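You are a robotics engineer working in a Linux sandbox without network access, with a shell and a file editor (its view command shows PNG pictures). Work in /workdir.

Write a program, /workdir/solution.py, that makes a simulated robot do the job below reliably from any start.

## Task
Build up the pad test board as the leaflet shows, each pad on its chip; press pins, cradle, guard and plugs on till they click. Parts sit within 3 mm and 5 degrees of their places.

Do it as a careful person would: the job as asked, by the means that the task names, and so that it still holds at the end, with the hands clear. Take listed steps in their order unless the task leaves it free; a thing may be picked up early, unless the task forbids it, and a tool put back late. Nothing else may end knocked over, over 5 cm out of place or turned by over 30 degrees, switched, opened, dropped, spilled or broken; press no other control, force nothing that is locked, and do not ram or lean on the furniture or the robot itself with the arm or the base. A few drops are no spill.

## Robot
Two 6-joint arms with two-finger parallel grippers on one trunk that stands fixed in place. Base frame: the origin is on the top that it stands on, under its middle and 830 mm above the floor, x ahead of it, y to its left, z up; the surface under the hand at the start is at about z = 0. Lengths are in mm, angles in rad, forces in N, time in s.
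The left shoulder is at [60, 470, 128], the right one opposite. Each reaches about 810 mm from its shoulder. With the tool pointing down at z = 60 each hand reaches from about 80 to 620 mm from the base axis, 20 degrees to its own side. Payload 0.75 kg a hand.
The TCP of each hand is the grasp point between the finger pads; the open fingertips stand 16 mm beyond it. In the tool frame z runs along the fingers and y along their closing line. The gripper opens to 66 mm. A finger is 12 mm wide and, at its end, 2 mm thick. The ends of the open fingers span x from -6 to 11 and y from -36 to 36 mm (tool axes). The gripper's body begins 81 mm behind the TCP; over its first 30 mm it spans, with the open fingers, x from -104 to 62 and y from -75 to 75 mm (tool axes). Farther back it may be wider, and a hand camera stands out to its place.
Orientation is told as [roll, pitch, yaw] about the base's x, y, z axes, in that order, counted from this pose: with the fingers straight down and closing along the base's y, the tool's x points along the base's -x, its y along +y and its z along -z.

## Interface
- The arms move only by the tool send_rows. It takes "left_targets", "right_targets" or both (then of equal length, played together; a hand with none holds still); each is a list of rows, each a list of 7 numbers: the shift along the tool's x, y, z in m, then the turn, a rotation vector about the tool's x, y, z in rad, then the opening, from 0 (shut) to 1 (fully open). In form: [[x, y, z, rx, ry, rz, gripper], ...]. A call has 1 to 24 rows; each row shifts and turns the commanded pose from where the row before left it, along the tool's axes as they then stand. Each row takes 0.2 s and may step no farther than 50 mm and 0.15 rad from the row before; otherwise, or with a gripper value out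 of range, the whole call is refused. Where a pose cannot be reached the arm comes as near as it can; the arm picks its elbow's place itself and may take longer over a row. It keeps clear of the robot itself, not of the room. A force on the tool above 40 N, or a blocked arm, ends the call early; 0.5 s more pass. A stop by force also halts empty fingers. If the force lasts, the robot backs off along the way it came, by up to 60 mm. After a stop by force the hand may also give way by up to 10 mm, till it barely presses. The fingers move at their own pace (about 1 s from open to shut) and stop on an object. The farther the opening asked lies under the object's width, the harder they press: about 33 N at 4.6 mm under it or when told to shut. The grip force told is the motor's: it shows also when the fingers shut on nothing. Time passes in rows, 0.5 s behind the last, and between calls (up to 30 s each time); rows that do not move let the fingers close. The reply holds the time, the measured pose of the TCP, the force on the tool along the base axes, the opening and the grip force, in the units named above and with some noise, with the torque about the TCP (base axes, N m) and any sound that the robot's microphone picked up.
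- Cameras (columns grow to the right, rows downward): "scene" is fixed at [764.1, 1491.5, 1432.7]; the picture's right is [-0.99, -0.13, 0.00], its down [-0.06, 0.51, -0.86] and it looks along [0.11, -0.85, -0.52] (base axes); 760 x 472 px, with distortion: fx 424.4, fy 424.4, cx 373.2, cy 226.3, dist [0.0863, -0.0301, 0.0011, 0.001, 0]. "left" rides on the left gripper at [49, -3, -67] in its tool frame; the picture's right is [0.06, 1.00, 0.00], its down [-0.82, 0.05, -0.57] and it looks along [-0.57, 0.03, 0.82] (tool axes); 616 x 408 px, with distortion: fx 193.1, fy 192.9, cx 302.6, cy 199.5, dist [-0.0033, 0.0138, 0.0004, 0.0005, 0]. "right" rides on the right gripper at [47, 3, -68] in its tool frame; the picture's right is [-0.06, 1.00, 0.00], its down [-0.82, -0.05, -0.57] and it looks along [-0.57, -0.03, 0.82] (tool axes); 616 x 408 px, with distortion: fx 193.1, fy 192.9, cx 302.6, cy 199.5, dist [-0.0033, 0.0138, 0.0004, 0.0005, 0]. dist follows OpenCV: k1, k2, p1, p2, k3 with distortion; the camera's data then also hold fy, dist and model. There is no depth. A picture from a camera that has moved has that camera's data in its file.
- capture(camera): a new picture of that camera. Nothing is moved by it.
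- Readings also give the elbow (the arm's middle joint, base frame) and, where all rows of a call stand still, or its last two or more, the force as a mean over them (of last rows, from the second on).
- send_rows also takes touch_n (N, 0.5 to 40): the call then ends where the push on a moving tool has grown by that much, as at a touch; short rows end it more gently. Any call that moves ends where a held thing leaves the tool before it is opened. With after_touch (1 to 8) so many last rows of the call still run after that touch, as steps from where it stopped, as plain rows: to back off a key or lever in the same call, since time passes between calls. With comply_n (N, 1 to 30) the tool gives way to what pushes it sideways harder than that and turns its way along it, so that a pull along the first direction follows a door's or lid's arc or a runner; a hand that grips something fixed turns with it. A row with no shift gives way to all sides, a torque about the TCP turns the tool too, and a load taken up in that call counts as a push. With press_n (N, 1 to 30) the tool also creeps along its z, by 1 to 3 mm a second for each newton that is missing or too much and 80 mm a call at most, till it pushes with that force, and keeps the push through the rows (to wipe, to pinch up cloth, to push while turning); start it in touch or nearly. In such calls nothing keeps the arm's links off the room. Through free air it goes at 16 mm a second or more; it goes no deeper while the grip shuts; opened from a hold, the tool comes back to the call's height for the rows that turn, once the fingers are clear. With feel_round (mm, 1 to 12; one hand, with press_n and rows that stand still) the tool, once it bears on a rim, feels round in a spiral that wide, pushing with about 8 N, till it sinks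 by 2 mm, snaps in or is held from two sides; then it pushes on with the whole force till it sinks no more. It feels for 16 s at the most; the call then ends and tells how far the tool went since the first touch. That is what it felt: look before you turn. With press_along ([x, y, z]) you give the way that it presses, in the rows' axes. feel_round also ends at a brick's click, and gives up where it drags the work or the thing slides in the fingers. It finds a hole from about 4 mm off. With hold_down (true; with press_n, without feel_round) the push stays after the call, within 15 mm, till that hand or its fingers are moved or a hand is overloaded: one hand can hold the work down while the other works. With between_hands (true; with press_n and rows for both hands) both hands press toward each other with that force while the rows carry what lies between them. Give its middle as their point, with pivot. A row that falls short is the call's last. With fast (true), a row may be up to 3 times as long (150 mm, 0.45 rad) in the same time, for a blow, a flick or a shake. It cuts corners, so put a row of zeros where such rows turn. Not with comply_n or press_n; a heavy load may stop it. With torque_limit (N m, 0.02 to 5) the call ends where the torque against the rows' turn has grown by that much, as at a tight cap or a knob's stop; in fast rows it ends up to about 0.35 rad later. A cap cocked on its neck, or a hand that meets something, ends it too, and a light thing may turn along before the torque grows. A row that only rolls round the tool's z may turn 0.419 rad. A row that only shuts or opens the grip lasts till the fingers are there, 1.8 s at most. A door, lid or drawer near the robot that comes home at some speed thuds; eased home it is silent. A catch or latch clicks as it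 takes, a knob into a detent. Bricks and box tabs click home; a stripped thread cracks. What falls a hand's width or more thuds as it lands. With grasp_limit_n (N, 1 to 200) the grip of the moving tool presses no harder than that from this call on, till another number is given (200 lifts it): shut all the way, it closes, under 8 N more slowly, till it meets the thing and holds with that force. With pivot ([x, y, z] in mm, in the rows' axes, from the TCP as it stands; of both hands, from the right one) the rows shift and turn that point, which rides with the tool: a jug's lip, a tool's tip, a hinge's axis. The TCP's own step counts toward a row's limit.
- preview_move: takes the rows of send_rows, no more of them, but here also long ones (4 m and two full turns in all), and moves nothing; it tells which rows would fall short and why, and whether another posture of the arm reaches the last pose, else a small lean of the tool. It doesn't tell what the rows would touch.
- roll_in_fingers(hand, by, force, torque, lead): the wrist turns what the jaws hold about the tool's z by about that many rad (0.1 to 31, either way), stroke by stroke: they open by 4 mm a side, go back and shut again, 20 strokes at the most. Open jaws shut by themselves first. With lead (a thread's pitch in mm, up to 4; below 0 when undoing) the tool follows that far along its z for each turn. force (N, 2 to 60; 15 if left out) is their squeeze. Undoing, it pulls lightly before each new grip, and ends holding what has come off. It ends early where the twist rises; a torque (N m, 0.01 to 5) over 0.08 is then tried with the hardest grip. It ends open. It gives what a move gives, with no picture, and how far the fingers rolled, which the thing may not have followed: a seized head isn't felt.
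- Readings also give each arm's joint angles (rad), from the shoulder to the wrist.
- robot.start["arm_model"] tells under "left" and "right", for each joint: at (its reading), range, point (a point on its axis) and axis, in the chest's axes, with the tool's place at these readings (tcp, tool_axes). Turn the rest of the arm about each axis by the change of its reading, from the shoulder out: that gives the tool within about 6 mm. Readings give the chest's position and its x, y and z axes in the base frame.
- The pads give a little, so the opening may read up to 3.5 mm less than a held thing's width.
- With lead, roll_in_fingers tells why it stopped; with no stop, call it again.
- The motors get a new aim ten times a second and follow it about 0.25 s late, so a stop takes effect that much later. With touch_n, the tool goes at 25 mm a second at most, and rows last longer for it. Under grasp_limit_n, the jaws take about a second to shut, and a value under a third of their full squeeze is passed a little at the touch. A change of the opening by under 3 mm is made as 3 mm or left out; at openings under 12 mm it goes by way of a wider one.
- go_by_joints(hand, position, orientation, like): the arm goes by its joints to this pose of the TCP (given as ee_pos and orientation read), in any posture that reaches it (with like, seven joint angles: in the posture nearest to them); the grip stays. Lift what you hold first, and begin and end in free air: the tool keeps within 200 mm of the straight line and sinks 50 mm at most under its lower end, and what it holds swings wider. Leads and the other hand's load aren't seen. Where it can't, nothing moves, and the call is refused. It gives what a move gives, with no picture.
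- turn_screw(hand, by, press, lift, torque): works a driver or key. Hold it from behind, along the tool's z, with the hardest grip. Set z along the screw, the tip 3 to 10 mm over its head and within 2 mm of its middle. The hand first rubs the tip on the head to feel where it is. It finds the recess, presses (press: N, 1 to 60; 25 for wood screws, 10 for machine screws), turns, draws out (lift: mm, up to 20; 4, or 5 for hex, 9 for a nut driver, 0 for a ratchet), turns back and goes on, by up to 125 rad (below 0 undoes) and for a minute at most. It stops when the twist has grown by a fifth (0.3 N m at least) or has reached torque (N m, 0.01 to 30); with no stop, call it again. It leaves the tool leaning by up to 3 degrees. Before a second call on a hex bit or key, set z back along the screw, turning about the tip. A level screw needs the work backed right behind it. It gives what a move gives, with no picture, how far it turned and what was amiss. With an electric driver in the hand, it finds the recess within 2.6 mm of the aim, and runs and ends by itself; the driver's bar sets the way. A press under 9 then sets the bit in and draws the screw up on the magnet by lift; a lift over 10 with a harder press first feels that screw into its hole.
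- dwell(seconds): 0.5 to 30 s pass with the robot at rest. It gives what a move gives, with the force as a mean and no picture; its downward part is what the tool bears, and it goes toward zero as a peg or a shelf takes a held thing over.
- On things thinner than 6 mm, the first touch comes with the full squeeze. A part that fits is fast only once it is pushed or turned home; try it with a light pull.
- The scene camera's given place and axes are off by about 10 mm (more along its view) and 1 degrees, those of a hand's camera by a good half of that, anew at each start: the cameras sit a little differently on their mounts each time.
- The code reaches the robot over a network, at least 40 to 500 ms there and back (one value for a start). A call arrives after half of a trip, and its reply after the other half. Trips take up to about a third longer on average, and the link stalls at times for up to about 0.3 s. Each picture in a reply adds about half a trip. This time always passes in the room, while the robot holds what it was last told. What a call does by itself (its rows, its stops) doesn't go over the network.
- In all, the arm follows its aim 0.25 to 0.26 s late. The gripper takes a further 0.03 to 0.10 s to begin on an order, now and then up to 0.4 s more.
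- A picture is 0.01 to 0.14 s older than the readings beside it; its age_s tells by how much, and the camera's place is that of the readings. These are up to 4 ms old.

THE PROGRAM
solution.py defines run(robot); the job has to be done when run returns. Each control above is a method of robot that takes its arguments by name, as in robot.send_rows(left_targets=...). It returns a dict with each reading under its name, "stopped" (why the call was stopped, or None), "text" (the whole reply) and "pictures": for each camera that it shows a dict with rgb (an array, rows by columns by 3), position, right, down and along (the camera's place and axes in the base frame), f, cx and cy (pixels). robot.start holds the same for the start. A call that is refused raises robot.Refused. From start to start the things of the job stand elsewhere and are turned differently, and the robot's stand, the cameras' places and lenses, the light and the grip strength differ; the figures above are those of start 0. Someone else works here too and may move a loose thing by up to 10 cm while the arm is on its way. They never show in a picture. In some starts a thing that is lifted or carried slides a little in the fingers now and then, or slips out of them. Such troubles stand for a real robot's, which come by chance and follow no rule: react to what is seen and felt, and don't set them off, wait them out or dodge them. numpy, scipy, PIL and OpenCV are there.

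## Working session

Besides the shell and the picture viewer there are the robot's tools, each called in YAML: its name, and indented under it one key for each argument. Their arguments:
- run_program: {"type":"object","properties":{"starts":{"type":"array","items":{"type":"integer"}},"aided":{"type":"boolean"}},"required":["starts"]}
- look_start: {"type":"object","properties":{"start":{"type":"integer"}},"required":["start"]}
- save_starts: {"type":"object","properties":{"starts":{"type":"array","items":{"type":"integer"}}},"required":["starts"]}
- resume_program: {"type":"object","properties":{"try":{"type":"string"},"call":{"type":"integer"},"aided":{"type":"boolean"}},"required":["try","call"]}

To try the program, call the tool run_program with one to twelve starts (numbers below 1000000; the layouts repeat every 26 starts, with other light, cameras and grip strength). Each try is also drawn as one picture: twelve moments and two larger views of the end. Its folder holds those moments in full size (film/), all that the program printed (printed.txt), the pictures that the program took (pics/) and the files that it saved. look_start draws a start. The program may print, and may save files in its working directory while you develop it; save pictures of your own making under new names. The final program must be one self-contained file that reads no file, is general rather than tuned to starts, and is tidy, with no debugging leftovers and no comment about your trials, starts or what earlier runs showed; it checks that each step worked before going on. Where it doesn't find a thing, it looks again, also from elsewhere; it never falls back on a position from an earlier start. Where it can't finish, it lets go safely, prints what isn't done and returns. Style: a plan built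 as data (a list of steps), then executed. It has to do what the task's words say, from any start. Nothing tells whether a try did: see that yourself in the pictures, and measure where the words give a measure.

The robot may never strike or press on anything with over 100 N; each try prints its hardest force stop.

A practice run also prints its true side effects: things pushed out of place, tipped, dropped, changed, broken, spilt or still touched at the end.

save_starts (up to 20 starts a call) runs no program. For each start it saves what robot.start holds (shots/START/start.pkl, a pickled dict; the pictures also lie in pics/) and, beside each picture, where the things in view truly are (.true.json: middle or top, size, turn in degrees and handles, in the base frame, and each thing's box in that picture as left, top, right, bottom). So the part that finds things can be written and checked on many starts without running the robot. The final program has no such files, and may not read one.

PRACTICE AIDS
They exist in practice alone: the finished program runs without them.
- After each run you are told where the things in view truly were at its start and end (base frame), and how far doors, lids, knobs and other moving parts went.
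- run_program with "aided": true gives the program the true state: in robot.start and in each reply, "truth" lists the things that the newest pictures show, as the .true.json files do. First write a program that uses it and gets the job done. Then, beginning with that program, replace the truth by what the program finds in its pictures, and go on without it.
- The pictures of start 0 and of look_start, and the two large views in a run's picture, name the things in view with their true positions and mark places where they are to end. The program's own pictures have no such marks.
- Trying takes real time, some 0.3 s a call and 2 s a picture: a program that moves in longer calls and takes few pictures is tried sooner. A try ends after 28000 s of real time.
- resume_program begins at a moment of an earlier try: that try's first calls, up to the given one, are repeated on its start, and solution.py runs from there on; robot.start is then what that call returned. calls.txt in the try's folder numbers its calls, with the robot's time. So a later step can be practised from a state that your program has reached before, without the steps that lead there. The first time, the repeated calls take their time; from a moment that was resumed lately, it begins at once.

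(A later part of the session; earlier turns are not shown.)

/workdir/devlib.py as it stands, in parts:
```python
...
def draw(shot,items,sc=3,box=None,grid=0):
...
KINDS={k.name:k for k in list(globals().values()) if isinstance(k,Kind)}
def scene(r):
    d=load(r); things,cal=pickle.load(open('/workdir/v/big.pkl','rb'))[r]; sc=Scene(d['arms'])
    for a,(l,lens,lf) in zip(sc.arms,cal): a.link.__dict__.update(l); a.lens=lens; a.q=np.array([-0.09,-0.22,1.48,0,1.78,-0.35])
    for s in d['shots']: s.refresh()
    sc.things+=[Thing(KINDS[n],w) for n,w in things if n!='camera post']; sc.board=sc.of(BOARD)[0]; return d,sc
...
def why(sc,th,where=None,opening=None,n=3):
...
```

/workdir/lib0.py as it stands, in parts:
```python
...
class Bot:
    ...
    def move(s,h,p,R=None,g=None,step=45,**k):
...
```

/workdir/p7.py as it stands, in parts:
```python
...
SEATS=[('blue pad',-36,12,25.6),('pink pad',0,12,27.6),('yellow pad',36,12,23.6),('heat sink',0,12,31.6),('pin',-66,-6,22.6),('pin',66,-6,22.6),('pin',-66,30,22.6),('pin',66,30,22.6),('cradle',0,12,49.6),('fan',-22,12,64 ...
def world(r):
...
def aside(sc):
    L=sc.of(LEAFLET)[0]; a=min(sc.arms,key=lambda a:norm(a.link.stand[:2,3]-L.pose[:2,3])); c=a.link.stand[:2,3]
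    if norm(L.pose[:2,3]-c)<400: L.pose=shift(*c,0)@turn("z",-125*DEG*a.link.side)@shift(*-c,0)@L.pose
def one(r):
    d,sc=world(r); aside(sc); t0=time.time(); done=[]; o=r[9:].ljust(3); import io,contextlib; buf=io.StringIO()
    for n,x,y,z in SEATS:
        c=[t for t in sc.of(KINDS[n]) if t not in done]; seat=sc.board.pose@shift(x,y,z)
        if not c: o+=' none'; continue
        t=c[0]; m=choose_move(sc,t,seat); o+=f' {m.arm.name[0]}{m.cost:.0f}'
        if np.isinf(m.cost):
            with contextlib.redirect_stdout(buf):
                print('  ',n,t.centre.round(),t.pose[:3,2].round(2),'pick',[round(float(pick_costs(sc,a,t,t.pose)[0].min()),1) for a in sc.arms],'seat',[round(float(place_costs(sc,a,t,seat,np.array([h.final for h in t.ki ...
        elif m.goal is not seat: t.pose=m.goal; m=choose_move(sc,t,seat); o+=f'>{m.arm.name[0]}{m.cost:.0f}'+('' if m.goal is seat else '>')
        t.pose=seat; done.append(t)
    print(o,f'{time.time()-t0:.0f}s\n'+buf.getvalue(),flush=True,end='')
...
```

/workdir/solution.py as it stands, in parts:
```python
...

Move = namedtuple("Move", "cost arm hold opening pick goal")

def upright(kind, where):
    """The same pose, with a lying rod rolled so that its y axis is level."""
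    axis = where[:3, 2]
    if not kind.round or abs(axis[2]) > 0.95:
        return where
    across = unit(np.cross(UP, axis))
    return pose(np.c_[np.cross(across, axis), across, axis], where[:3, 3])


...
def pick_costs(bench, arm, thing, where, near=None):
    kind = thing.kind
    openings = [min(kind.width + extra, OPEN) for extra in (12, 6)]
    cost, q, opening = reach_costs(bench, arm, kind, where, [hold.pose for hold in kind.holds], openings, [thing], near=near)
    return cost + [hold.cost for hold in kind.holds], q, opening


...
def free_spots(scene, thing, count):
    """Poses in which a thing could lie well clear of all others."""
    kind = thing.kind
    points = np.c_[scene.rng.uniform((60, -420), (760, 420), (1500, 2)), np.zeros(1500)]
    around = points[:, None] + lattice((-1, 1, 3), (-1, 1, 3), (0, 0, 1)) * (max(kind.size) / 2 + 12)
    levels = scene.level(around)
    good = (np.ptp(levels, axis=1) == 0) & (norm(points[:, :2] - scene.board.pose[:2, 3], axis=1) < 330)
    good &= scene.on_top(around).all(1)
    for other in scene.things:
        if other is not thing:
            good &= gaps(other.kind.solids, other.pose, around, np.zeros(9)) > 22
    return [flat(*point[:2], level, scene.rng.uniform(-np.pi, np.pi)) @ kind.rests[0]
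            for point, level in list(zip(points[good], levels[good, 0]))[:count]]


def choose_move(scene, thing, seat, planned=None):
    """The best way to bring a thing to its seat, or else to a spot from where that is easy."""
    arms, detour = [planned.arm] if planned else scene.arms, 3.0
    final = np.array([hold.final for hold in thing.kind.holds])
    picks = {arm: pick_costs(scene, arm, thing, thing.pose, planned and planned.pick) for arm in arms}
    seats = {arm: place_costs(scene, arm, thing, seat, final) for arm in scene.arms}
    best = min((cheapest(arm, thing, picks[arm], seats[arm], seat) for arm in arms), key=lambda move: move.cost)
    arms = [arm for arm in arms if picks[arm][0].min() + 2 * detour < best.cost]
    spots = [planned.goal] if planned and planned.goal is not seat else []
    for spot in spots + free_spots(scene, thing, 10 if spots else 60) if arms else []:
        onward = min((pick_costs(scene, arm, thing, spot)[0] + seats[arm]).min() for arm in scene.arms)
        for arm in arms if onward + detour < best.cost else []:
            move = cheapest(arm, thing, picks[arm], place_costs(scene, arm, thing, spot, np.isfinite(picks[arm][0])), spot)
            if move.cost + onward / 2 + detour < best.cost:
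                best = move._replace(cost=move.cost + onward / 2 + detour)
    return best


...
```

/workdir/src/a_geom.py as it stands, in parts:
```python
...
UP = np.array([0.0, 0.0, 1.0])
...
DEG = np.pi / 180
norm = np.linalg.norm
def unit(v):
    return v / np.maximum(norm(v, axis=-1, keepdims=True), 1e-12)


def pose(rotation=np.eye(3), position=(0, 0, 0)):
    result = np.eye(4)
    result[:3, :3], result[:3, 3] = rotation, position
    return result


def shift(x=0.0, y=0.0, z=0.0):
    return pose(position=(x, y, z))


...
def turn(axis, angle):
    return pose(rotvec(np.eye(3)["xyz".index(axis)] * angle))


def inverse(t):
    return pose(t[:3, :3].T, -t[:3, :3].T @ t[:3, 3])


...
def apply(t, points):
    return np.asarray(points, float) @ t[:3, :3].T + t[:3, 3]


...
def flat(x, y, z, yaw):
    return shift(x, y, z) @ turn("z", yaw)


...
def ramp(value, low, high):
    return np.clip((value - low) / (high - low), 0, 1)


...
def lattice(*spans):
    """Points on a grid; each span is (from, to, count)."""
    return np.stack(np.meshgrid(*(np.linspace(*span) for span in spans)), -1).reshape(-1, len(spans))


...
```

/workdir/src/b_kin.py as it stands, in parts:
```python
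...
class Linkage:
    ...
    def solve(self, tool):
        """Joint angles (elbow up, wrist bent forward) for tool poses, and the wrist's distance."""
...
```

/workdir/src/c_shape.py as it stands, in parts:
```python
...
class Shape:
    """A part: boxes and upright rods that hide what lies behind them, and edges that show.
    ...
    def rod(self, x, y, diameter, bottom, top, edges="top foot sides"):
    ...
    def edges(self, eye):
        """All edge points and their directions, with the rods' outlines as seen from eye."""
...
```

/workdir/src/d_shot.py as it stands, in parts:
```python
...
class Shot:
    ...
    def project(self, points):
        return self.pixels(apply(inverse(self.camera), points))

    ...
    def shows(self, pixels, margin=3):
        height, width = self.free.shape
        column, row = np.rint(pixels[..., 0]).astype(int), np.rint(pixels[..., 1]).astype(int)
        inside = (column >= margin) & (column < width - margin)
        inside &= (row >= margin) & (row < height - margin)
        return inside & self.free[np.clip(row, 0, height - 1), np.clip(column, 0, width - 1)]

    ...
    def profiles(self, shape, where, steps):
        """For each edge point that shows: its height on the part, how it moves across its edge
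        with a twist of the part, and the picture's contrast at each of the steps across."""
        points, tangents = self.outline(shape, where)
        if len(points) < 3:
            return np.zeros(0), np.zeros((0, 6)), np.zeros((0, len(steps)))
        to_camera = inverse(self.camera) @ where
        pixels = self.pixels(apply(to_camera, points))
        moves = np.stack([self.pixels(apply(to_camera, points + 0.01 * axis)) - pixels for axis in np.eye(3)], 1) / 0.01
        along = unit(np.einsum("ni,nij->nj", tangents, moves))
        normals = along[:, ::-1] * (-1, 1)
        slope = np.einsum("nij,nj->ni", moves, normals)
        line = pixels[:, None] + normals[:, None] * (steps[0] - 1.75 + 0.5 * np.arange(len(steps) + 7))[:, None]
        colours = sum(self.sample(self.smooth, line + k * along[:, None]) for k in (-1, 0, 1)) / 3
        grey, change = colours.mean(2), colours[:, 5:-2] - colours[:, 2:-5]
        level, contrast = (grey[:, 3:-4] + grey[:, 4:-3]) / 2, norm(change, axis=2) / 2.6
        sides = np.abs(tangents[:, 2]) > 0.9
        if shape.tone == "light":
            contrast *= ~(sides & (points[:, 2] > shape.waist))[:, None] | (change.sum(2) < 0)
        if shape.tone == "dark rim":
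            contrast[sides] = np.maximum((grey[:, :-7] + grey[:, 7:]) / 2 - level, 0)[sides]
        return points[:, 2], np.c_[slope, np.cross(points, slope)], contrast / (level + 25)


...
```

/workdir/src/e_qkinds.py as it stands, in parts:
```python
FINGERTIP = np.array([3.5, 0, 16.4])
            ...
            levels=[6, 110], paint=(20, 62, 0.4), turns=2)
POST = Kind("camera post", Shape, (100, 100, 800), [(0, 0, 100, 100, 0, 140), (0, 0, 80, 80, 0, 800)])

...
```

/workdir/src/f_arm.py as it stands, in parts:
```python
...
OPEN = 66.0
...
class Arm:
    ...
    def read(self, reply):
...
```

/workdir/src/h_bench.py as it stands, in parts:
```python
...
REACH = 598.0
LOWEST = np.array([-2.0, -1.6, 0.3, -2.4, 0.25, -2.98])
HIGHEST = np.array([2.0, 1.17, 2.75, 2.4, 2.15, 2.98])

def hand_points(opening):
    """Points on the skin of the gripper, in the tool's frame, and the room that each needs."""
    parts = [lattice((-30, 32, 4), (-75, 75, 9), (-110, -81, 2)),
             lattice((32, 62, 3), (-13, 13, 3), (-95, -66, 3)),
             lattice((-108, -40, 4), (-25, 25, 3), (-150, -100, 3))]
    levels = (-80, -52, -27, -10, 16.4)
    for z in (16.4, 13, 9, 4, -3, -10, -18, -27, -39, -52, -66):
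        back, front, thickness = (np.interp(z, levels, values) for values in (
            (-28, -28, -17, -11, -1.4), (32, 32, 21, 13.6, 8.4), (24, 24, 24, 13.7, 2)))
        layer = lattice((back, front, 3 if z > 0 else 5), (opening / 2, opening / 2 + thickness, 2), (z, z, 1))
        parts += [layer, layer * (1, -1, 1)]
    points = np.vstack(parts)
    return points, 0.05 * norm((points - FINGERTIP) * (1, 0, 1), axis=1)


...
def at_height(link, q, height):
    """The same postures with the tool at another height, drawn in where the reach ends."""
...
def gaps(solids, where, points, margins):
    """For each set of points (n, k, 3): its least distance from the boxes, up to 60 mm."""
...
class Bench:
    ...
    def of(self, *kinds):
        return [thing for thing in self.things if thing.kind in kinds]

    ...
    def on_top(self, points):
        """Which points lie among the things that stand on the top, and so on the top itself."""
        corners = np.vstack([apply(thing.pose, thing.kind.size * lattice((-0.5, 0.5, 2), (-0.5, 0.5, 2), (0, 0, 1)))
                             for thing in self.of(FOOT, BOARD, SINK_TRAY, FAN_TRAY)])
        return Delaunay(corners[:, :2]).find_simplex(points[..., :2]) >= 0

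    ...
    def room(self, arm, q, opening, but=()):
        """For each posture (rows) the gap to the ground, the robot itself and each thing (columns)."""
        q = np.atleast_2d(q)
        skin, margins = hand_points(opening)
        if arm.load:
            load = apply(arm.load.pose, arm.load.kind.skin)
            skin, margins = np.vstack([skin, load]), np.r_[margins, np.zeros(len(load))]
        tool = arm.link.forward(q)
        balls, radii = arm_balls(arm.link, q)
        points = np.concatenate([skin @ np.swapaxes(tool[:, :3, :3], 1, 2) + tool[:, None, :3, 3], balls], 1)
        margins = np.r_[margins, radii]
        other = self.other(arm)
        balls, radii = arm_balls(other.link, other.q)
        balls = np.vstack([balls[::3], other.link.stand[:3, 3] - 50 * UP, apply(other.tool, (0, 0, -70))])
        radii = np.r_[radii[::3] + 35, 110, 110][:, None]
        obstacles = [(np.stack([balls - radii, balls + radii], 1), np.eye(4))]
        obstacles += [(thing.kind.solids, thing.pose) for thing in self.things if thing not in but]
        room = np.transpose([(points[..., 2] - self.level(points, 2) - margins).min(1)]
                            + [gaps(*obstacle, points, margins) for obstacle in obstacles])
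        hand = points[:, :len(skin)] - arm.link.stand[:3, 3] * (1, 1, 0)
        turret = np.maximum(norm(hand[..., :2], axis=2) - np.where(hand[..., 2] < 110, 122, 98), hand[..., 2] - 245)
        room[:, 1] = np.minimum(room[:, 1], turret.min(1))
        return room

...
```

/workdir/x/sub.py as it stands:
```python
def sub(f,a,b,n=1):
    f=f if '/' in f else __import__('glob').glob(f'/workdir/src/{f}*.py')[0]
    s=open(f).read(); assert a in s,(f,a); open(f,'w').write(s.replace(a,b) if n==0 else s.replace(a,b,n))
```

```bash
cd /workdir && cat > t4.py <<'E'
from devlib import *
out=[]
for r in ('019_start10','018_start17'):
    d,sc=scene(r)
    S=[s for s in d['shots'] if s.shows(s.project(np.array([[0,0,20.],[40,0,0],[0,0,150]]))).all() and (inverse(s.camera)@[0,0,50,1])[2]>50]
    S.sort(key=lambda s:norm(s.camera[:3,3]))
    print(r,[(s.tag,s.camera[:3,3].round()) for s in S[:6]])
    sh=Shape(3).rod(0,0,96,0,20).rod(0,0,50,20,400)
    row=[]
    for s in S[:4]:
        o=draw(s,[(sh,np.eye(4))],1,(0,0,616,408)); c=s.project(np.array([0,0,60.])); x=int(np.clip(c[0]-110,0,616-220)); y=int(np.clip(c[1]-110,0,408-220))
        row.append(cv2.resize((255*(o[y:y+220,x:x+220]/255)**.6).astype(np.uint8),(400,400)))
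    out.append(np.hstack((row+[row[0]*0]*4)[:4]))
cv2.imwrite('v/t.png',np.vstack(out)[...,::-1])
E
python t4.py
```

```text
019_start10 [('survey', array([ 201., -110.,  372.]))]
018_start17 [('board', array([317.,  47., 295.])), ('survey', array([204.,  98., 376.])), ('board', array([386., -32., 274.])), ('survey', array([  47., -261.,  400.])), ('board', array([439., 230., 156.]))]
```

View /workdir/v/t.png

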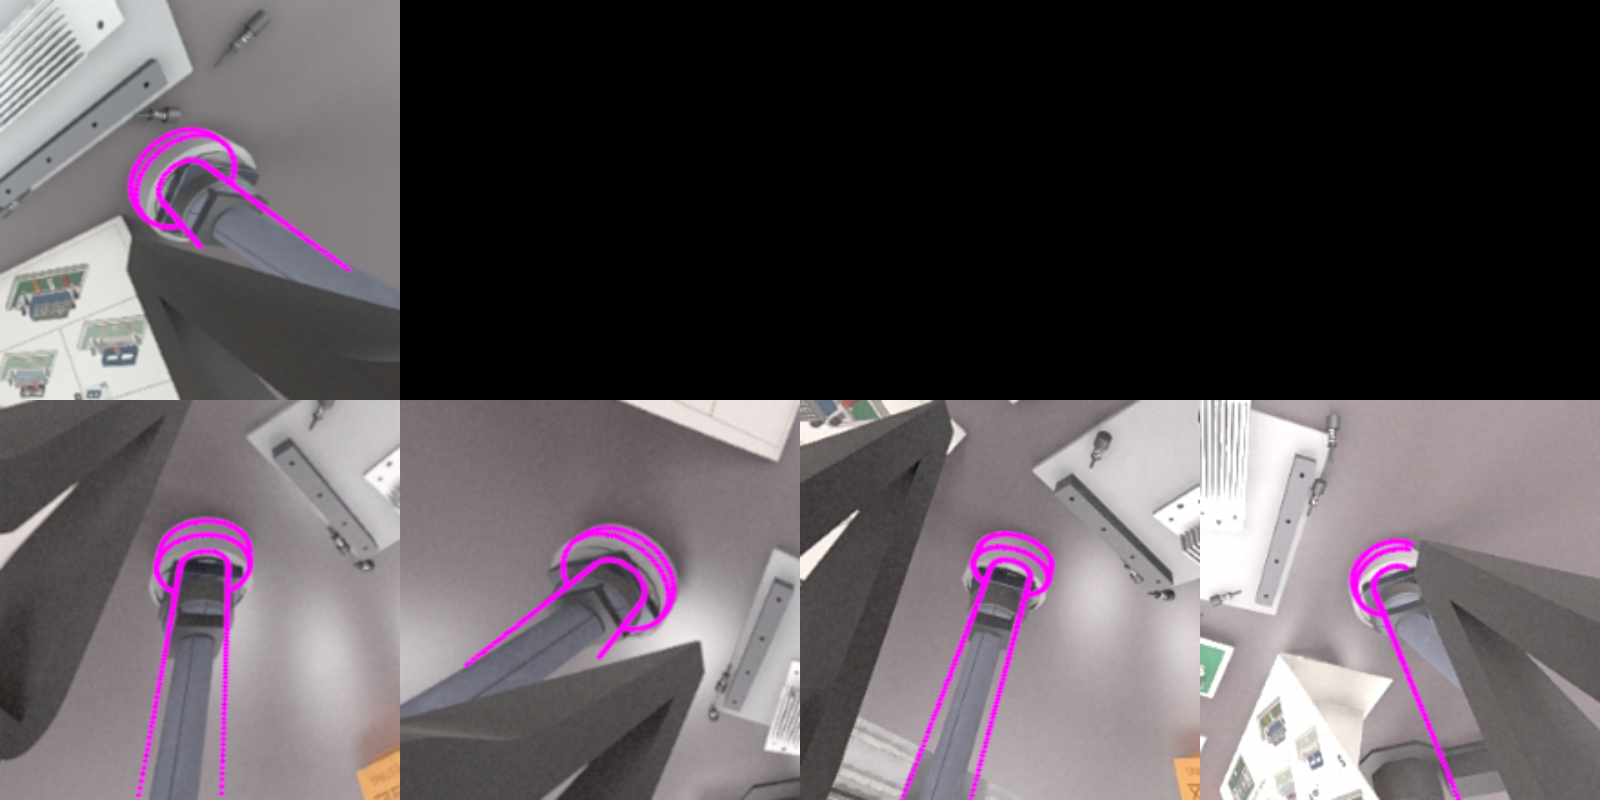

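```bash
cd /workdir && cat > src/k_grasp.py <<'E'


# ---------------------------------------------------------------- choosing grasps

Move = namedtuple("Move", "cost arm hold opening pick goal")
Picks = namedtuple("Picks", "costs postures openings holds")
HOPELESS, DETOUR = 100.0, 3.0


def upright(kind, where):
    """The same pose, with a lying rod rolled so that its y axis is level."""
    axis = where[:3, 2]
    if not kind.round or abs(axis[2]) > 0.95:
        return where
    across = unit(np.cross(UP, axis))
    return pose(np.c_[np.cross(across, axis), across, axis], where[:3, 3])


def symmetries(kind, where):
    """The poses in which a thing is the same to a hand whose fingers close level."""
    lying = kind.round and abs(where[2, 2]) < 0.95
    return upright(kind, where) @ (kind.turns[::12] if lying else kind.turns)


def tool_costs(bench, arm, tools, openings, but, slack=2, near=None):
    """The costs and joint angles of coming down to tool poses; beyond HOPELESS, they tell how far from possible.

    slack is how far the hand may seem to cut into things; near is a posture to stay close to."""
    q, reach = arm.link.solve(tools)
    inside = np.minimum(q - LOWEST, HIGHEST - q)
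    cost = (np.square(ramp(inside, 0.3, 0)).sum(1) + ramp(reach, 560, REACH)
            + 0.1 * np.square(q[:, 3]) + 0.02 * np.square(q[:, 5]) + (1 + tools[:, 2, 2]))
    cost += 0 if near is None else 2 * ramp(np.abs(q - near).max(1), 0.2, 0.6)
    excess = np.max([(reach - REACH) / 3, -50 * inside.min(1), 50 * (tools[:, 2, 2] + 0.55 - 0.05 * slack)], 0)
    near = excess < 0
    if near.any():
        room = np.minimum(*(bench.room(arm, each, openings[near], but) for each in (
            q[near], at_height(arm.link, q[near], tools[near, 2, 3] + 20))))
        room[:, 0] += 2.5
        cost[near] += 2 * np.square(ramp(room, 3, -6) * 3).sum(1)
        excess[near] = -slack - room.min(1)
    return np.where(excess > 0, HOPELESS + excess, cost), q


def hold_costs(bench, arm, kind, where, holds, openings, but, slack=2, near=None):
    """For each hold of a thing at this pose: the best way for the open hand to be there."""
    tools = np.repeat(symmetries(kind, where) @ np.array(holds)[:, None], len(openings), 1)
    ranks = np.tile(np.arange(len(openings)), tools.shape[:2])[:, :tools.shape[1]]
    costs, q = tool_costs(bench, arm, tools.reshape(-1, 4, 4), np.array(openings)[ranks.ravel()], but, slack, near)
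    costs = np.where(costs < HOPELESS, costs, np.inf).reshape(ranks.shape) + 0.6 * ranks
    best = np.arange(len(costs)), costs.argmin(1)
    return Picks(costs[best], q.reshape(*ranks.shape, 6)[best], np.array(openings)[ranks[best]], np.array(holds))


def square_picks(bench, arm, thing, where, near=None):
    kind = thing.kind
    openings = [min(kind.width + extra, OPEN) for extra in (12, 6)]
    picks = hold_costs(bench, arm, kind, where, [hold.pose for hold in kind.holds], openings, [thing], near=near)
    return picks._replace(costs=picks.costs + [hold.cost for hold in kind.holds])


def straddle(thing, tools, gaps):
    """Tool poses, moved along their closing lines, and openings that leave these two gaps beside a part."""
    rim = apply(thing.pose, thing.kind.shape.edges(apply(inverse(thing.pose), 5000 * UP))[0])
    rim = np.vstack([rim[rim[:, 2] > rim[:, 2].min() + depth - 1] - depth * UP for depth in (0, 6, 12)])
    x, y, z = np.moveaxis((rim - tools[:, None, :3, 3]) @ tools[:, :3, :3] - FINGERTIP, -1, 0)
    passed = (z < 1) & (x > 0.36 * z - 7) & (x < 7 - 0.2 * z)
    low, high = np.where(passed, y, 99).min(1) - gaps[:, 0], np.where(passed, y, -99).max(1) + gaps[:, 1]
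    tools[:, :3, 3] += tools[:, :3, 1] * (low + high)[:, None] / 2
    return tools, high - low


def askew_picks(bench, arm, thing, near=None):
    """Ways to take a part that lies too far off or too near a wall: the hand comes turned, rolled or off the
    middle, and the part turns into the fingers as they shut."""
    kind, rng = thing.kind, np.random.default_rng(0)
    places, square = symmetries(kind, thing.pose), np.array([hold.pose for hold in kind.holds])
    # Each way is a shift along the part, one along the fingers, a turn, a roll and the gaps beside the part.
    low, high, usual, scale = np.transpose(
        [(-17, 5, 0, 8), (-1.5, 1, 0, 1), (-0.8, 0.8, 0, 0.26), (-0.55, 0.55, 0, 0.2)] + 2 * [(0, 6, 6, 4)]
        if kind.round else
        [(10 - kind.size[0] / 2, kind.size[0] / 2 - 10, 0, 20), (-2, 3, 0, 2), (-0.6, 0.6, 0, 0.2), (-0.18, 0.18, 0, 0.08)]
        + 2 * [(2, 6, 6, 3)])
    ways, seeds = np.tile(usual, (1600, 1)), rng.integers((len(places), len(square)), size=(1600, 2))
    for share in (0.3, 0.15, 0.08, 0.04):
        if len(ways) < 100:
            ways, seeds = np.tile(ways, (12, 1)), np.tile(seeds, (12, 1))
        ways[40:] = np.clip(ways[40:] + rng.normal(size=ways[40:].shape) * share * (high - low), low, high)
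        holds = square[seeds[:, 1]]
        holds[:, 2 * kind.round, 3] += ways[:, 0]
        holds[:, :3, 3] += holds[:, :3, 2] * ways[:, 1:2]
        tools = places[seeds[:, 0]] @ holds
        skew = (Rotation.from_rotvec(ways[:, 2:3] * UP)
                * Rotation.from_rotvec(ways[:, 3:4] * np.cross(tools[:, :3, 1], UP))).as_matrix()
        lever = tools[:, :3, :3] @ (FINGERTIP - 3.5 * UP)
        tools[:, :3, 3] += lever - np.einsum("nij,nj->ni", skew, lever)
        tools[:, :3, :3] = skew @ tools[:, :3, :3]
        tools, openings = straddle(thing, tools, ways[:, 4:])
        costs, q = tool_costs(bench, arm, tools, np.clip(openings, 0, OPEN), [thing], near=near)
        misfit = np.abs(openings - OPEN / 2 - 4) - OPEN / 2 + 4
        costs = np.where(misfit > 0, np.maximum(costs, HOPELESS) + misfit, costs)
        costs += np.square((ways - usual) / scale).sum(1) * np.where(costs < HOPELESS, 1, 0.1)
        best = np.argsort(costs)[:40]
        ways, seeds = ways[best], seeds[best]
    best = best[np.unique(seeds, axis=0, return_index=True)[1]]
    return Picks(np.where(costs < HOPELESS, costs, np.inf)[best], q[best], openings[best], holds[best])


def place_costs(bench, arm, thing, where, holds, wanted):
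    costs = np.full(len(holds), np.inf)
    if np.any(wanted):
        costs[wanted] = hold_costs(bench, arm, thing.kind, where, holds[wanted], [thing.kind.width + 6], [thing]).costs
    return costs


def cheapest(arm, picks, further, goal):
    total = picks.costs + further
    k = total.argmin()
    return Move(total[k], arm, picks.holds[k], picks.openings[k], picks.postures[k], goal)


def free_spots(scene, thing):
    """Poses in which a thing could lie well clear of all others."""
    kind = thing.kind
    points = np.c_[scene.rng.uniform((60, -420), (760, 420), (4000, 2)), np.zeros(4000)]
    around = points[:, None] + lattice((-1, 1, 3), (-1, 1, 3), (0, 0, 1)) * (max(kind.size) / 2 + 12)
    levels = scene.level(around)
    good = (np.ptp(levels, axis=1) == 0) & (norm(points[:, :2] - scene.board.pose[:2, 3], axis=1) < 330)
    good &= scene.on_top(around).all(1)
    for other in scene.things:
        if other is not thing:
            good &= gaps(other.kind.solids, other.pose, around, np.zeros(9)) > 22
    return [flat(*point[:2], level, scene.rng.uniform(-np.pi, np.pi)) @ kind.rests[0]
            for point, level in zip(points[good], levels[good, 0])]


def choose_move(scene, thing, seat, planned=None):
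    """The best way to bring a thing to its seat, or else to a spot from where that is easy."""
    arms, near = ([planned.arm], planned.pick) if planned else (scene.arms, None)
    picks = {arm: square_picks(scene, arm, thing, thing.pose, near) for arm in arms}
    final = np.array([hold.final for hold in thing.kind.holds])
    seats = {arm: place_costs(scene, arm, thing, seat, picks[arms[0]].holds, final) for arm in scene.arms}
    best = min((cheapest(arm, picks[arm], seats[arm], seat) for arm in arms), key=lambda move: move.cost)
    if best.cost > 2 * DETOUR and min(picks[arm].costs.min() for arm in arms) > DETOUR:
        picks = {arm: Picks(*map(np.concatenate, zip(picks[arm], askew_picks(scene, arm, thing, near)))) for arm in arms}
    arms = [arm for arm in arms if picks[arm].costs.min() + 2 * DETOUR < best.cost]
    spots = [planned.goal] if planned and planned.goal is not seat else []
    for count, spot in enumerate(spots + free_spots(scene, thing) if arms else []):
        if best.cost < min(picks[arm].costs.min() for arm in arms) + DETOUR + 0.7 + count / 30:
            break
        onward = min((square_picks(scene, arm, thing, spot).costs + seats[arm]).min() for arm in scene.arms)
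        for arm in arms if onward + DETOUR < best.cost else []:
            places = place_costs(scene, arm, thing, spot, picks[arm].holds, np.isfinite(picks[arm].costs))
            best = min(best, cheapest(arm, picks[arm], places + onward / 2 + DETOUR, spot), key=lambda move: move.cost)
    return best
E
python - <<'E'
exec(open('x/sub.py').read())
sub('h_bench','''def hand_points(opening):
    """Points on the skin of the gripper, in the tool's frame, and the room that each needs."""''','''def hand_points():
    """Points on the skin of the shut gripper, in the tool's frame, how each moves with the opening, and the
    room that each needs."""''')
sub('h_bench','''    levels = (-80, -52, -27, -10, 16.4)
''','''    levels, sides = (-80, -52, -27, -10, 16.4), [0] * sum(map(len, parts))
''')
sub('h_bench','''(opening / 2, opening / 2 + thickness, 2), (z, z, 1))
        parts += [layer, layer * (1, -1, 1)]
    points = np.vstack(parts)
    return points, 0.05 * norm((points - FINGERTIP) * (1, 0, 1), axis=1)
''','''(0, thickness, 2), (z, z, 1))
        parts += [layer, layer * (1, -1, 1)]
        sides += [0.5] * len(layer) + [-0.5] * len(layer)
    points = np.vstack(parts)
    return points, np.outer(sides, (0, 1, 0)), 0.05 * norm((points - FINGERTIP) * (1, 0, 1), axis=1)


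HAND = hand_points()
''')
sub('h_bench','''        skin, margins = hand_points(opening)
        if arm.load:
            load = apply(arm.load.pose, arm.load.kind.skin)
            skin, margins = np.vstack([skin, load]), np.r_[margins, np.zeros(len(load))]
''','''        skin, margins = HAND[0] + HAND[1] * np.broadcast_to(opening, len(q))[:, None, None], HAND[2]
        if arm.load:
            load = np.tile(apply(arm.load.pose, arm.load.kind.skin), (len(q), 1, 1))
            skin, margins = np.hstack([skin, load]), np.r_[margins, np.zeros(load.shape[1])]
''')
sub('h_bench','points[:, :len(skin)]','points[:, :skin.shape[1]]')
sub('e_qkinds','[(0, 0, 100, 100, 0, 140), (0, 0, 80, 80, 0, 800)])','''[
    (0, 0, 96, 52, 0, 42), (0, 0, 52, 96, 0, 42), (0, 0, 80, 80, 0, 42), (0, 0, 66, 66, 0, 140), (-30, 0, 120, 60, 90, 800)])''')
sub('/workdir/p7.py',"float(pick_costs(sc,a,t,t.pose)[0].min())","float(square_picks(sc,a,t,t.pose)[0].min())")
sub('/workdir/p7.py',"'seat',[round(float(place_costs(sc,a,t,seat,np.array([h.final for h in t.kind.holds])).min()),1) for a in sc.arms]","'askew',[round(float(askew_picks(sc,a,t)[0].min()),1) for a in sc.arms]")
sub('/workdir/p7.py',"; why(sc,t,n=1)","")
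E
time python p7.py 2>&1 | cut -c1-220
```

```text
1   r2 r1 r5 r2 r4>r1 r1 r4>r1 r8>r1 l3>r0 r1 r0 r1 r5 l1 l1 7s
2   l0 l0 l0 l0 l6 l1 l1 l4>l1 r0 r0 r0 r0 r2 r1 r3>r1 10s
4   l1 l1 l2 l1 r2 l1 r4>l1 r2 linf l0 l1 l3 l4>l1 l9>l1 l8>l1 10s
   cradle [687. 206.  20.] [0. 0. 1.] pick [inf, inf] askew [inf, inf]
0   r1 r1 r1 r1 r4>l1 r9>r1 linf r1 l2 l1 r1 l2 l3>r1 l4>r1 r4>r1 32s
   pin [ 703. -256.   14.] [ 0.79 -0.24 -0.57] pick [inf, inf] askew [inf, 14.8]
5   r0 r0 r1 r0 l5>l1 r4>r1 r1 r5 l1 l1 l1 linf l4>r2 l4>r1 l4>r1 14s
   guard [732. 237.  12.] [ 0.16 -0.03  0.99] pick [inf, inf] askew [inf, inf]
7   l0 l0 l0 l0 l2 l4>l1 l2 l1 r0 r0 l1 r1 r4>r1 r6>r1 r6>r1 13s
9   l1 l1 l1 l0 l4 r1 l6>l1 l4>l1 l3 l1 l2 l4 l3>l1 none l6>l1 11s
10  r1 l0 r1 l0 r9>l1 r3 r1 l4>l1 l0 l0 l1 l2 l2 l1 l4>l1 17s
8   r1 r1 r3 r1 r1 r2 r4>r1 r4>r1 r0 r0 r0 r2 r2 linf l1 46s
   white plug [276. 198.  14.] [-0.92 -0.39 -0.01] pick [0.0, inf] askew [0.0, 2.3]
12  r1 r0 r1 r0 r4>r1 r5>r1 r11>r1 none r2 l1 r0 r0 l3 l3 l1 12s
11  r0 r0 r0 r1 r14>l1 r8>l1 r4>r1 l0 l8>l0 l0 l0 l20>l0 l1 l4>l1 l1 32s
13  r0 r0 r0 r0 r1 l6>l1 l4>l1 r6>l1 l1 l1 l1 l3 l1 l1 l1 13s
14  l0 l0 l0 l0 l1 l1 l1 l4>l1 r0 r1 r0 r0 l1 r1 r3>l1 9s
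15  r0 r0 r0 l2 r1 l3>l1 r1 r7>r1 l1 l0 l0 l5>l0 l4>l1 l2 l3 19s
17  r0 r0 r0 r0 r12>r1 r1 r7>r1 r4>r1 l0 l1 l1 l3 l4>l1 l1 l3 25s
20  l1 l1 r2 l0 r1 r3 r1 r1 l3 l1 l5>l0 l1 none l5>l1 l4>l1 6s
19  l0 l0 l0 l0 l4>l1 l5>l1 l11>l1 l5>l1 r0 r0 r0 r0 r1 r1 r1 24s
21  r0 r0 r1 r0 r6 r1 r1 l0 l2 l0 l1 l2 l4>r1 l5>r1 l14>r1 11s
24  l1 l1 r1 l2 r1 r1 r1 l1 l3 l1 l1 l1 l3>l1 l1 l4>l1 5s
23  r1 l1 l2 l1 r1 l1 r1 l1 l1 l1 l1 l5 l4>r2 l6>r2 l5>r3 8s
25  r1 r1 r0 r0 r3>r1 r4>r1 r4>l1 r1 l7>r1 l1 l1 l6>l1 l2 l2 l1 12s
32  r1 r0 r1 r0 r1 r1 r1 r1 r0 r2 r0 r2 l1 l6>l1 l1 13s
42  r0 r0 r0 r0 r1 r3 r3>r1 r0 l0 r0 r0 l0 linf l3>l1 l2 12s
   red plug [286.  62.   6.] [ 0.8   0.6  -0.09] pick [inf, inf] askew [inf, inf]
real	3m14.478s
user	6m5.833s
sys	0m8.083s
```

```bash
cd /workdir && cat >> devlib.py <<'E'
def planmap(sc,extra=(),pts=(),s=0.55):
    img=np.full((int(1300*s),int(1100*s),3),255,np.uint8); P=lambda p:np.rint(np.c_[(p[:,0]+150)*s,(650-p[:,1])*s]).astype(np.int32)
    for t in list(sc.things)+list(extra):
        B=list(t.kind.solids)+([np.array([-t.kind.size/2,t.kind.size/2])] if 'tray' in t.kind.name else [])
        for b in B: cv2.polylines(img,[cv2.convexHull(P(apply(t.pose,lattice(*((a,c,2) for a,c in b.T)))))],True,(255,0,0) if t in extra else (0,0,0))
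    for p in pts: cv2.circle(img,tuple(P(np.array([p]))[0].tolist()),1,(0,160,0),-1)
    return img
E
cat > t4.py <<'E'
from p7 import *
out=[]
for r,n in(('019_start8','white plug'),('018_start42','red plug'),('019_start5','guard')):
    d,sc=world(r); aside(sc); done=[]
    for m,x,y,z in SEATS:
        t=[t for t in sc.of(KINDS[m]) if t not in done][0]; seat=sc.board.pose@shift(x,y,z)
        if m==n: break
        t.pose=seat; done.append(t)
    S=free_spots(sc,t); print(len(S)); out.append(planmap(sc,[t],[s[:3,3] for s in S]))
    if n=='white plug':
        final=np.array([h.final for h in t.kind.holds]); P=square_picks(sc,sc.arms[0],t,t.pose); print(P.costs)
        seats=place_costs(sc,sc.arms[1],t,seat,P.holds,final); print(seats)
        for s in S[:25]: print(s[:2,3].round(),(square_picks(sc,sc.arms[1],t,s).costs+seats).min().round(1),(place_costs(sc,sc.arms[0],t,s,P.holds,np.isfinite(P.costs))+P.costs).min().round(1),end=' | ')
cv2.imwrite('v/t.png',np.hstack(out)[...,::-1])
E
python t4.py
```

```text
654
[ inf  inf  inf  inf  inf 0.72  inf 4.79 0.62 0.5  0.41 0.31 0.39 0.22 0.29 0.12 0.15 0.06 0.06 0.04 0.06 0.04 0.09 0.17 0.09 0.18 0.28 0.36 0.47]
[0.38  inf  inf 5.6   inf  inf  inf  inf  inf  inf  inf  inf  inf  inf  inf  inf  inf  inf  inf  inf  inf  inf  inf  inf  inf  inf  inf  inf  inf]
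[ 284. -311.] inf inf | [ 339. -274.] inf inf | [ 310. -352.] inf inf | [ 486. -376.] inf inf | [ 261. -224.] inf inf | [ 126. -176.] inf inf | [ 276. -287.] inf inf | [ 420. -365.] inf inf | [ 301. -275.] inf inf | [449.  71.] inf 0.2 | [ 176. -113.] inf 0.2 | [566. -14.] inf inf | [ 308. -138.] inf 1.4 | [ 670. -368.] inf inf | [ 435. -305.] inf inf | [ 347. -399.] inf inf | [ 452. -361.] inf inf | [ 354. -351.] inf inf | [364.  53.] inf 0.0 | [199. -82.] inf 0.4 | [ 335. -140.] inf inf | [ 400. -410.] inf inf | [ 159. -178.] inf 0.4 | [ 316. -206.] inf inf | [479.  45.] inf inf | 675
252
```

View /workdir/v/t.png

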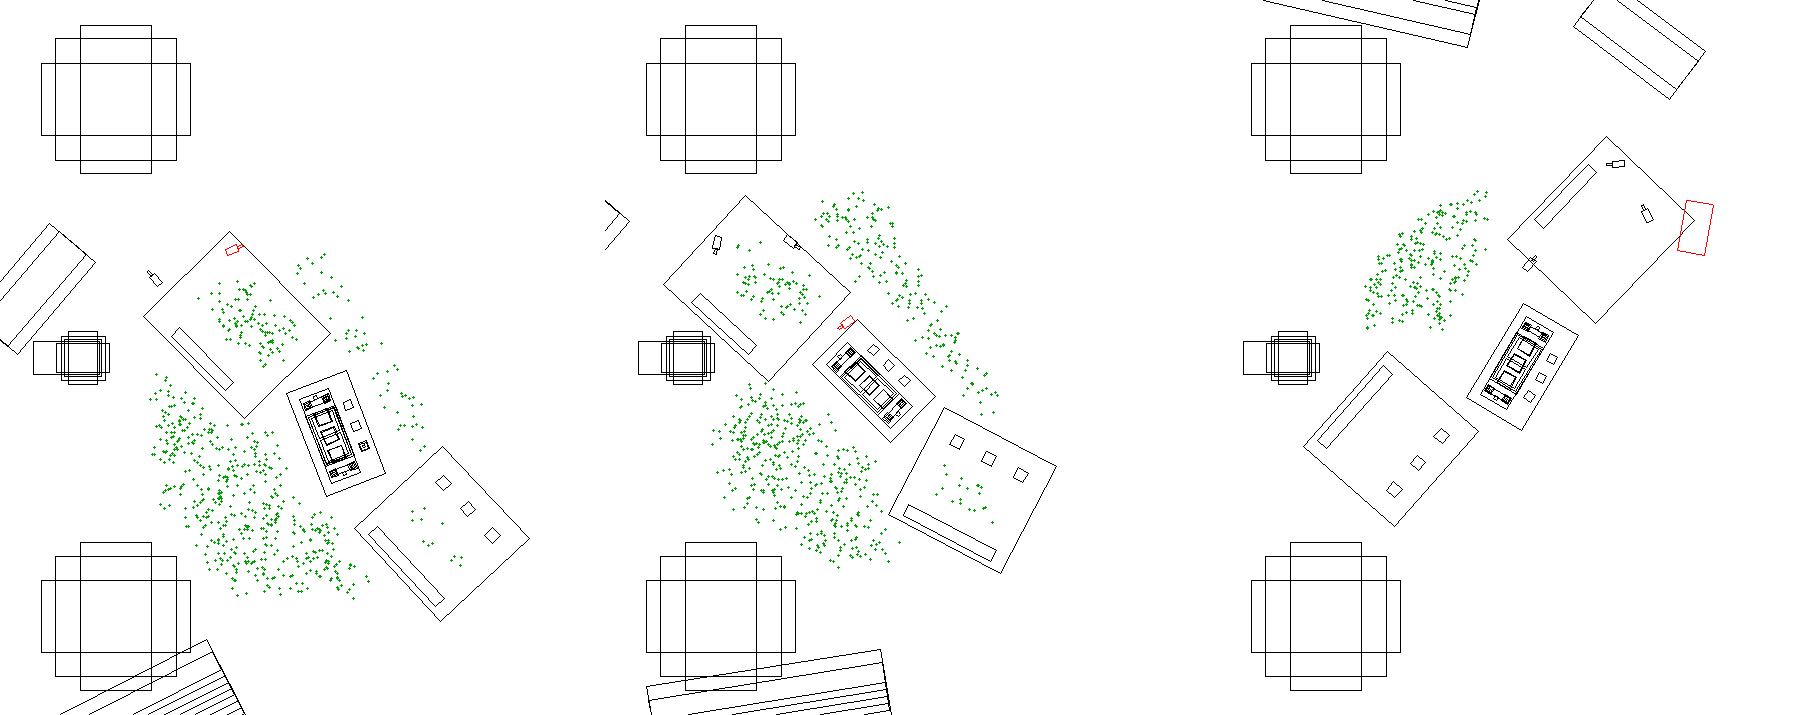

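```bash
cd /workdir && cat > t4.py <<'E'
from p7 import *
for r,n in(('019_start8','white plug'),):
    d,sc=world(r); aside(sc); done=[]
    for m,x,y,z in SEATS:
        t=[t for t in sc.of(KINDS[m]) if t not in done][0]; seat=sc.board.pose@shift(x,y,z)
        if m==n: break
        t.pose=seat; done.append(t)
    names=['ground','robot']+[u.kind.name for u in sc.things if u is not t]
    print(seat[:3,3])
    for arm in sc.arms:
      for h in t.kind.holds:
        tilt=np.degrees(np.arctan2(-h.pose[0,2],-h.pose[2,2]))
        if abs(tilt)>71: continue
        tools=seat@np.array([turn('z',a) for a in np.arange(0,360,3)*DEG])@h.pose
        c,q=tool_costs(sc,arm,tools,np.full(len(tools),18.6),[t]); k=c.argmin(); reach=arm.link.solve(tools)[1]
        room=sc.room(arm,q[k],18.6,[t])[0]
        if arm.name=='right' or c[k]<104: print(arm.name,round(tilt),h.final,c[k].round(1),(c<100).sum(),'reach',reach[k].round(),q[k].round(2),names[room.argmin()],room.min().round(1))
    print(arm.link.upper,arm.link.fore,arm.link.hand,arm.link.limits.T)
E
python t4.py
```

```text
[ 496.86 -123.25   21.7 ]
left 40 False 101.4 0 reach 602.0 [ 0.95  1.13  0.43 -0.09  0.9  -2.97] cradle -12.9
left -45 True 100.5 0 reach 599.0 [ 0.99  1.11  0.5  -0.31  0.8   0.47] cradle -13.3
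left 45 False 100.2 0 reach 599.0 [ 1.02  1.11  0.52 -0.42  0.84 -2.5 ] cradle -12.5
left 50 False 100.4 0 reach 574.0 [0.91 0.96 0.86 0.14 0.46 2.99] cradle -12.9
left -50 True 100.9 0 reach 601.0 [ 1.05  1.15  0.47 -0.6   0.85  0.85] cradle -14.0
left -55 True 101.0 0 reach 601.0 [ 1.08  1.18  0.46 -0.79  0.87  1.07] cradle -13.6
left 55 False 100.1 0 reach 598.0 [0.76 1.16 0.52 0.84 0.86 2.05] cradle -1.0
left -60 True 7.0 1 reach 593.0 [ 0.76  1.12  0.62  1.    0.79 -1.24] cradle -0.9
left 60 False 12.0 1 reach 591.0 [0.75 1.12 0.66 1.03 0.78 1.86] ground -3.5
right 0 True 0.4 17 reach 574.0 [ 0.68  0.83  0.84 -0.02  1.46  0.39] guard 3.8
right -15 True 100.1 0 reach 598.0 [ 0.76  1.02  0.51 -0.24  1.76  2.17] guard -5.2
right 15 False 100.0 0 reach 598.0 [0.6  1.02 0.51 0.2  1.74 1.01] guard -3.6
right -30 True 5.6 3 reach 596.0 [ 0.51  1.03  0.54  0.47  1.75 -1.93] guard -0.5
right 30 False 7.4 3 reach 594.0 [0.5  1.01 0.59 0.47 1.71 1.23] guard -1.9
right 40 False 5.9 1 reach 595.0 [0.45 1.06 0.57 0.64 1.74 1.24] guard -0.8
right -40 True 6.5 3 reach 593.0 [ 0.46  1.04  0.61  0.64  1.72 -1.9 ] guard -1.4
right -45 True 5.3 2 reach 596.0 [ 0.43  1.08  0.55  0.72  1.77 -1.9 ] guard -0.2
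right 45 False 11.2 1 reach 591.0 [0.42 1.05 0.64 0.72 1.71 1.24] red plug -1.3
right 50 False 100.7 0 reach 402.0 [0.59 0.42 1.88 1.59 0.24 1.31] cradle -14.1
right -50 True 10.3 1 reach 591.0 [ 0.41  1.07  0.63  0.8   1.74 -1.9 ] red plug -1.2
right -55 True 100.1 0 reach 594.0 [ 0.39  1.12  0.58  0.88  1.78 -1.9 ] red plug -2.1
right 55 False 100.5 0 reach 387.0 [ 0.75  0.42  1.95 -2.41  0.24 -0.63] heat sink -15.1
right -60 True 100.5 0 reach 597.0 [ 0.38  1.17  0.53  0.96  1.82 -1.89] red plug -2.5
right 60 False 101.2 0 reach 599.0 [0.37 1.19 0.5  0.96 1.82 1.25] ground -11.5
right -70 True 105.4 0 reach 533.0 [ 0.32  0.9   1.18  1.21  1.45 -2.09] cradle -12.3
right 70 False 105.4 0 reach 599.0 [ 1.02  1.25  0.5  -1.16  1.85 -1.27] ground -29.9
305.92705012796756 299.9784492259402 [  0.     0.   199.71] [[-3.05 -1.82  0.03 -3.05 -1.83 -3.05]
 [ 3.05  1.22  3.11  3.05  2.2   3.05]]
```

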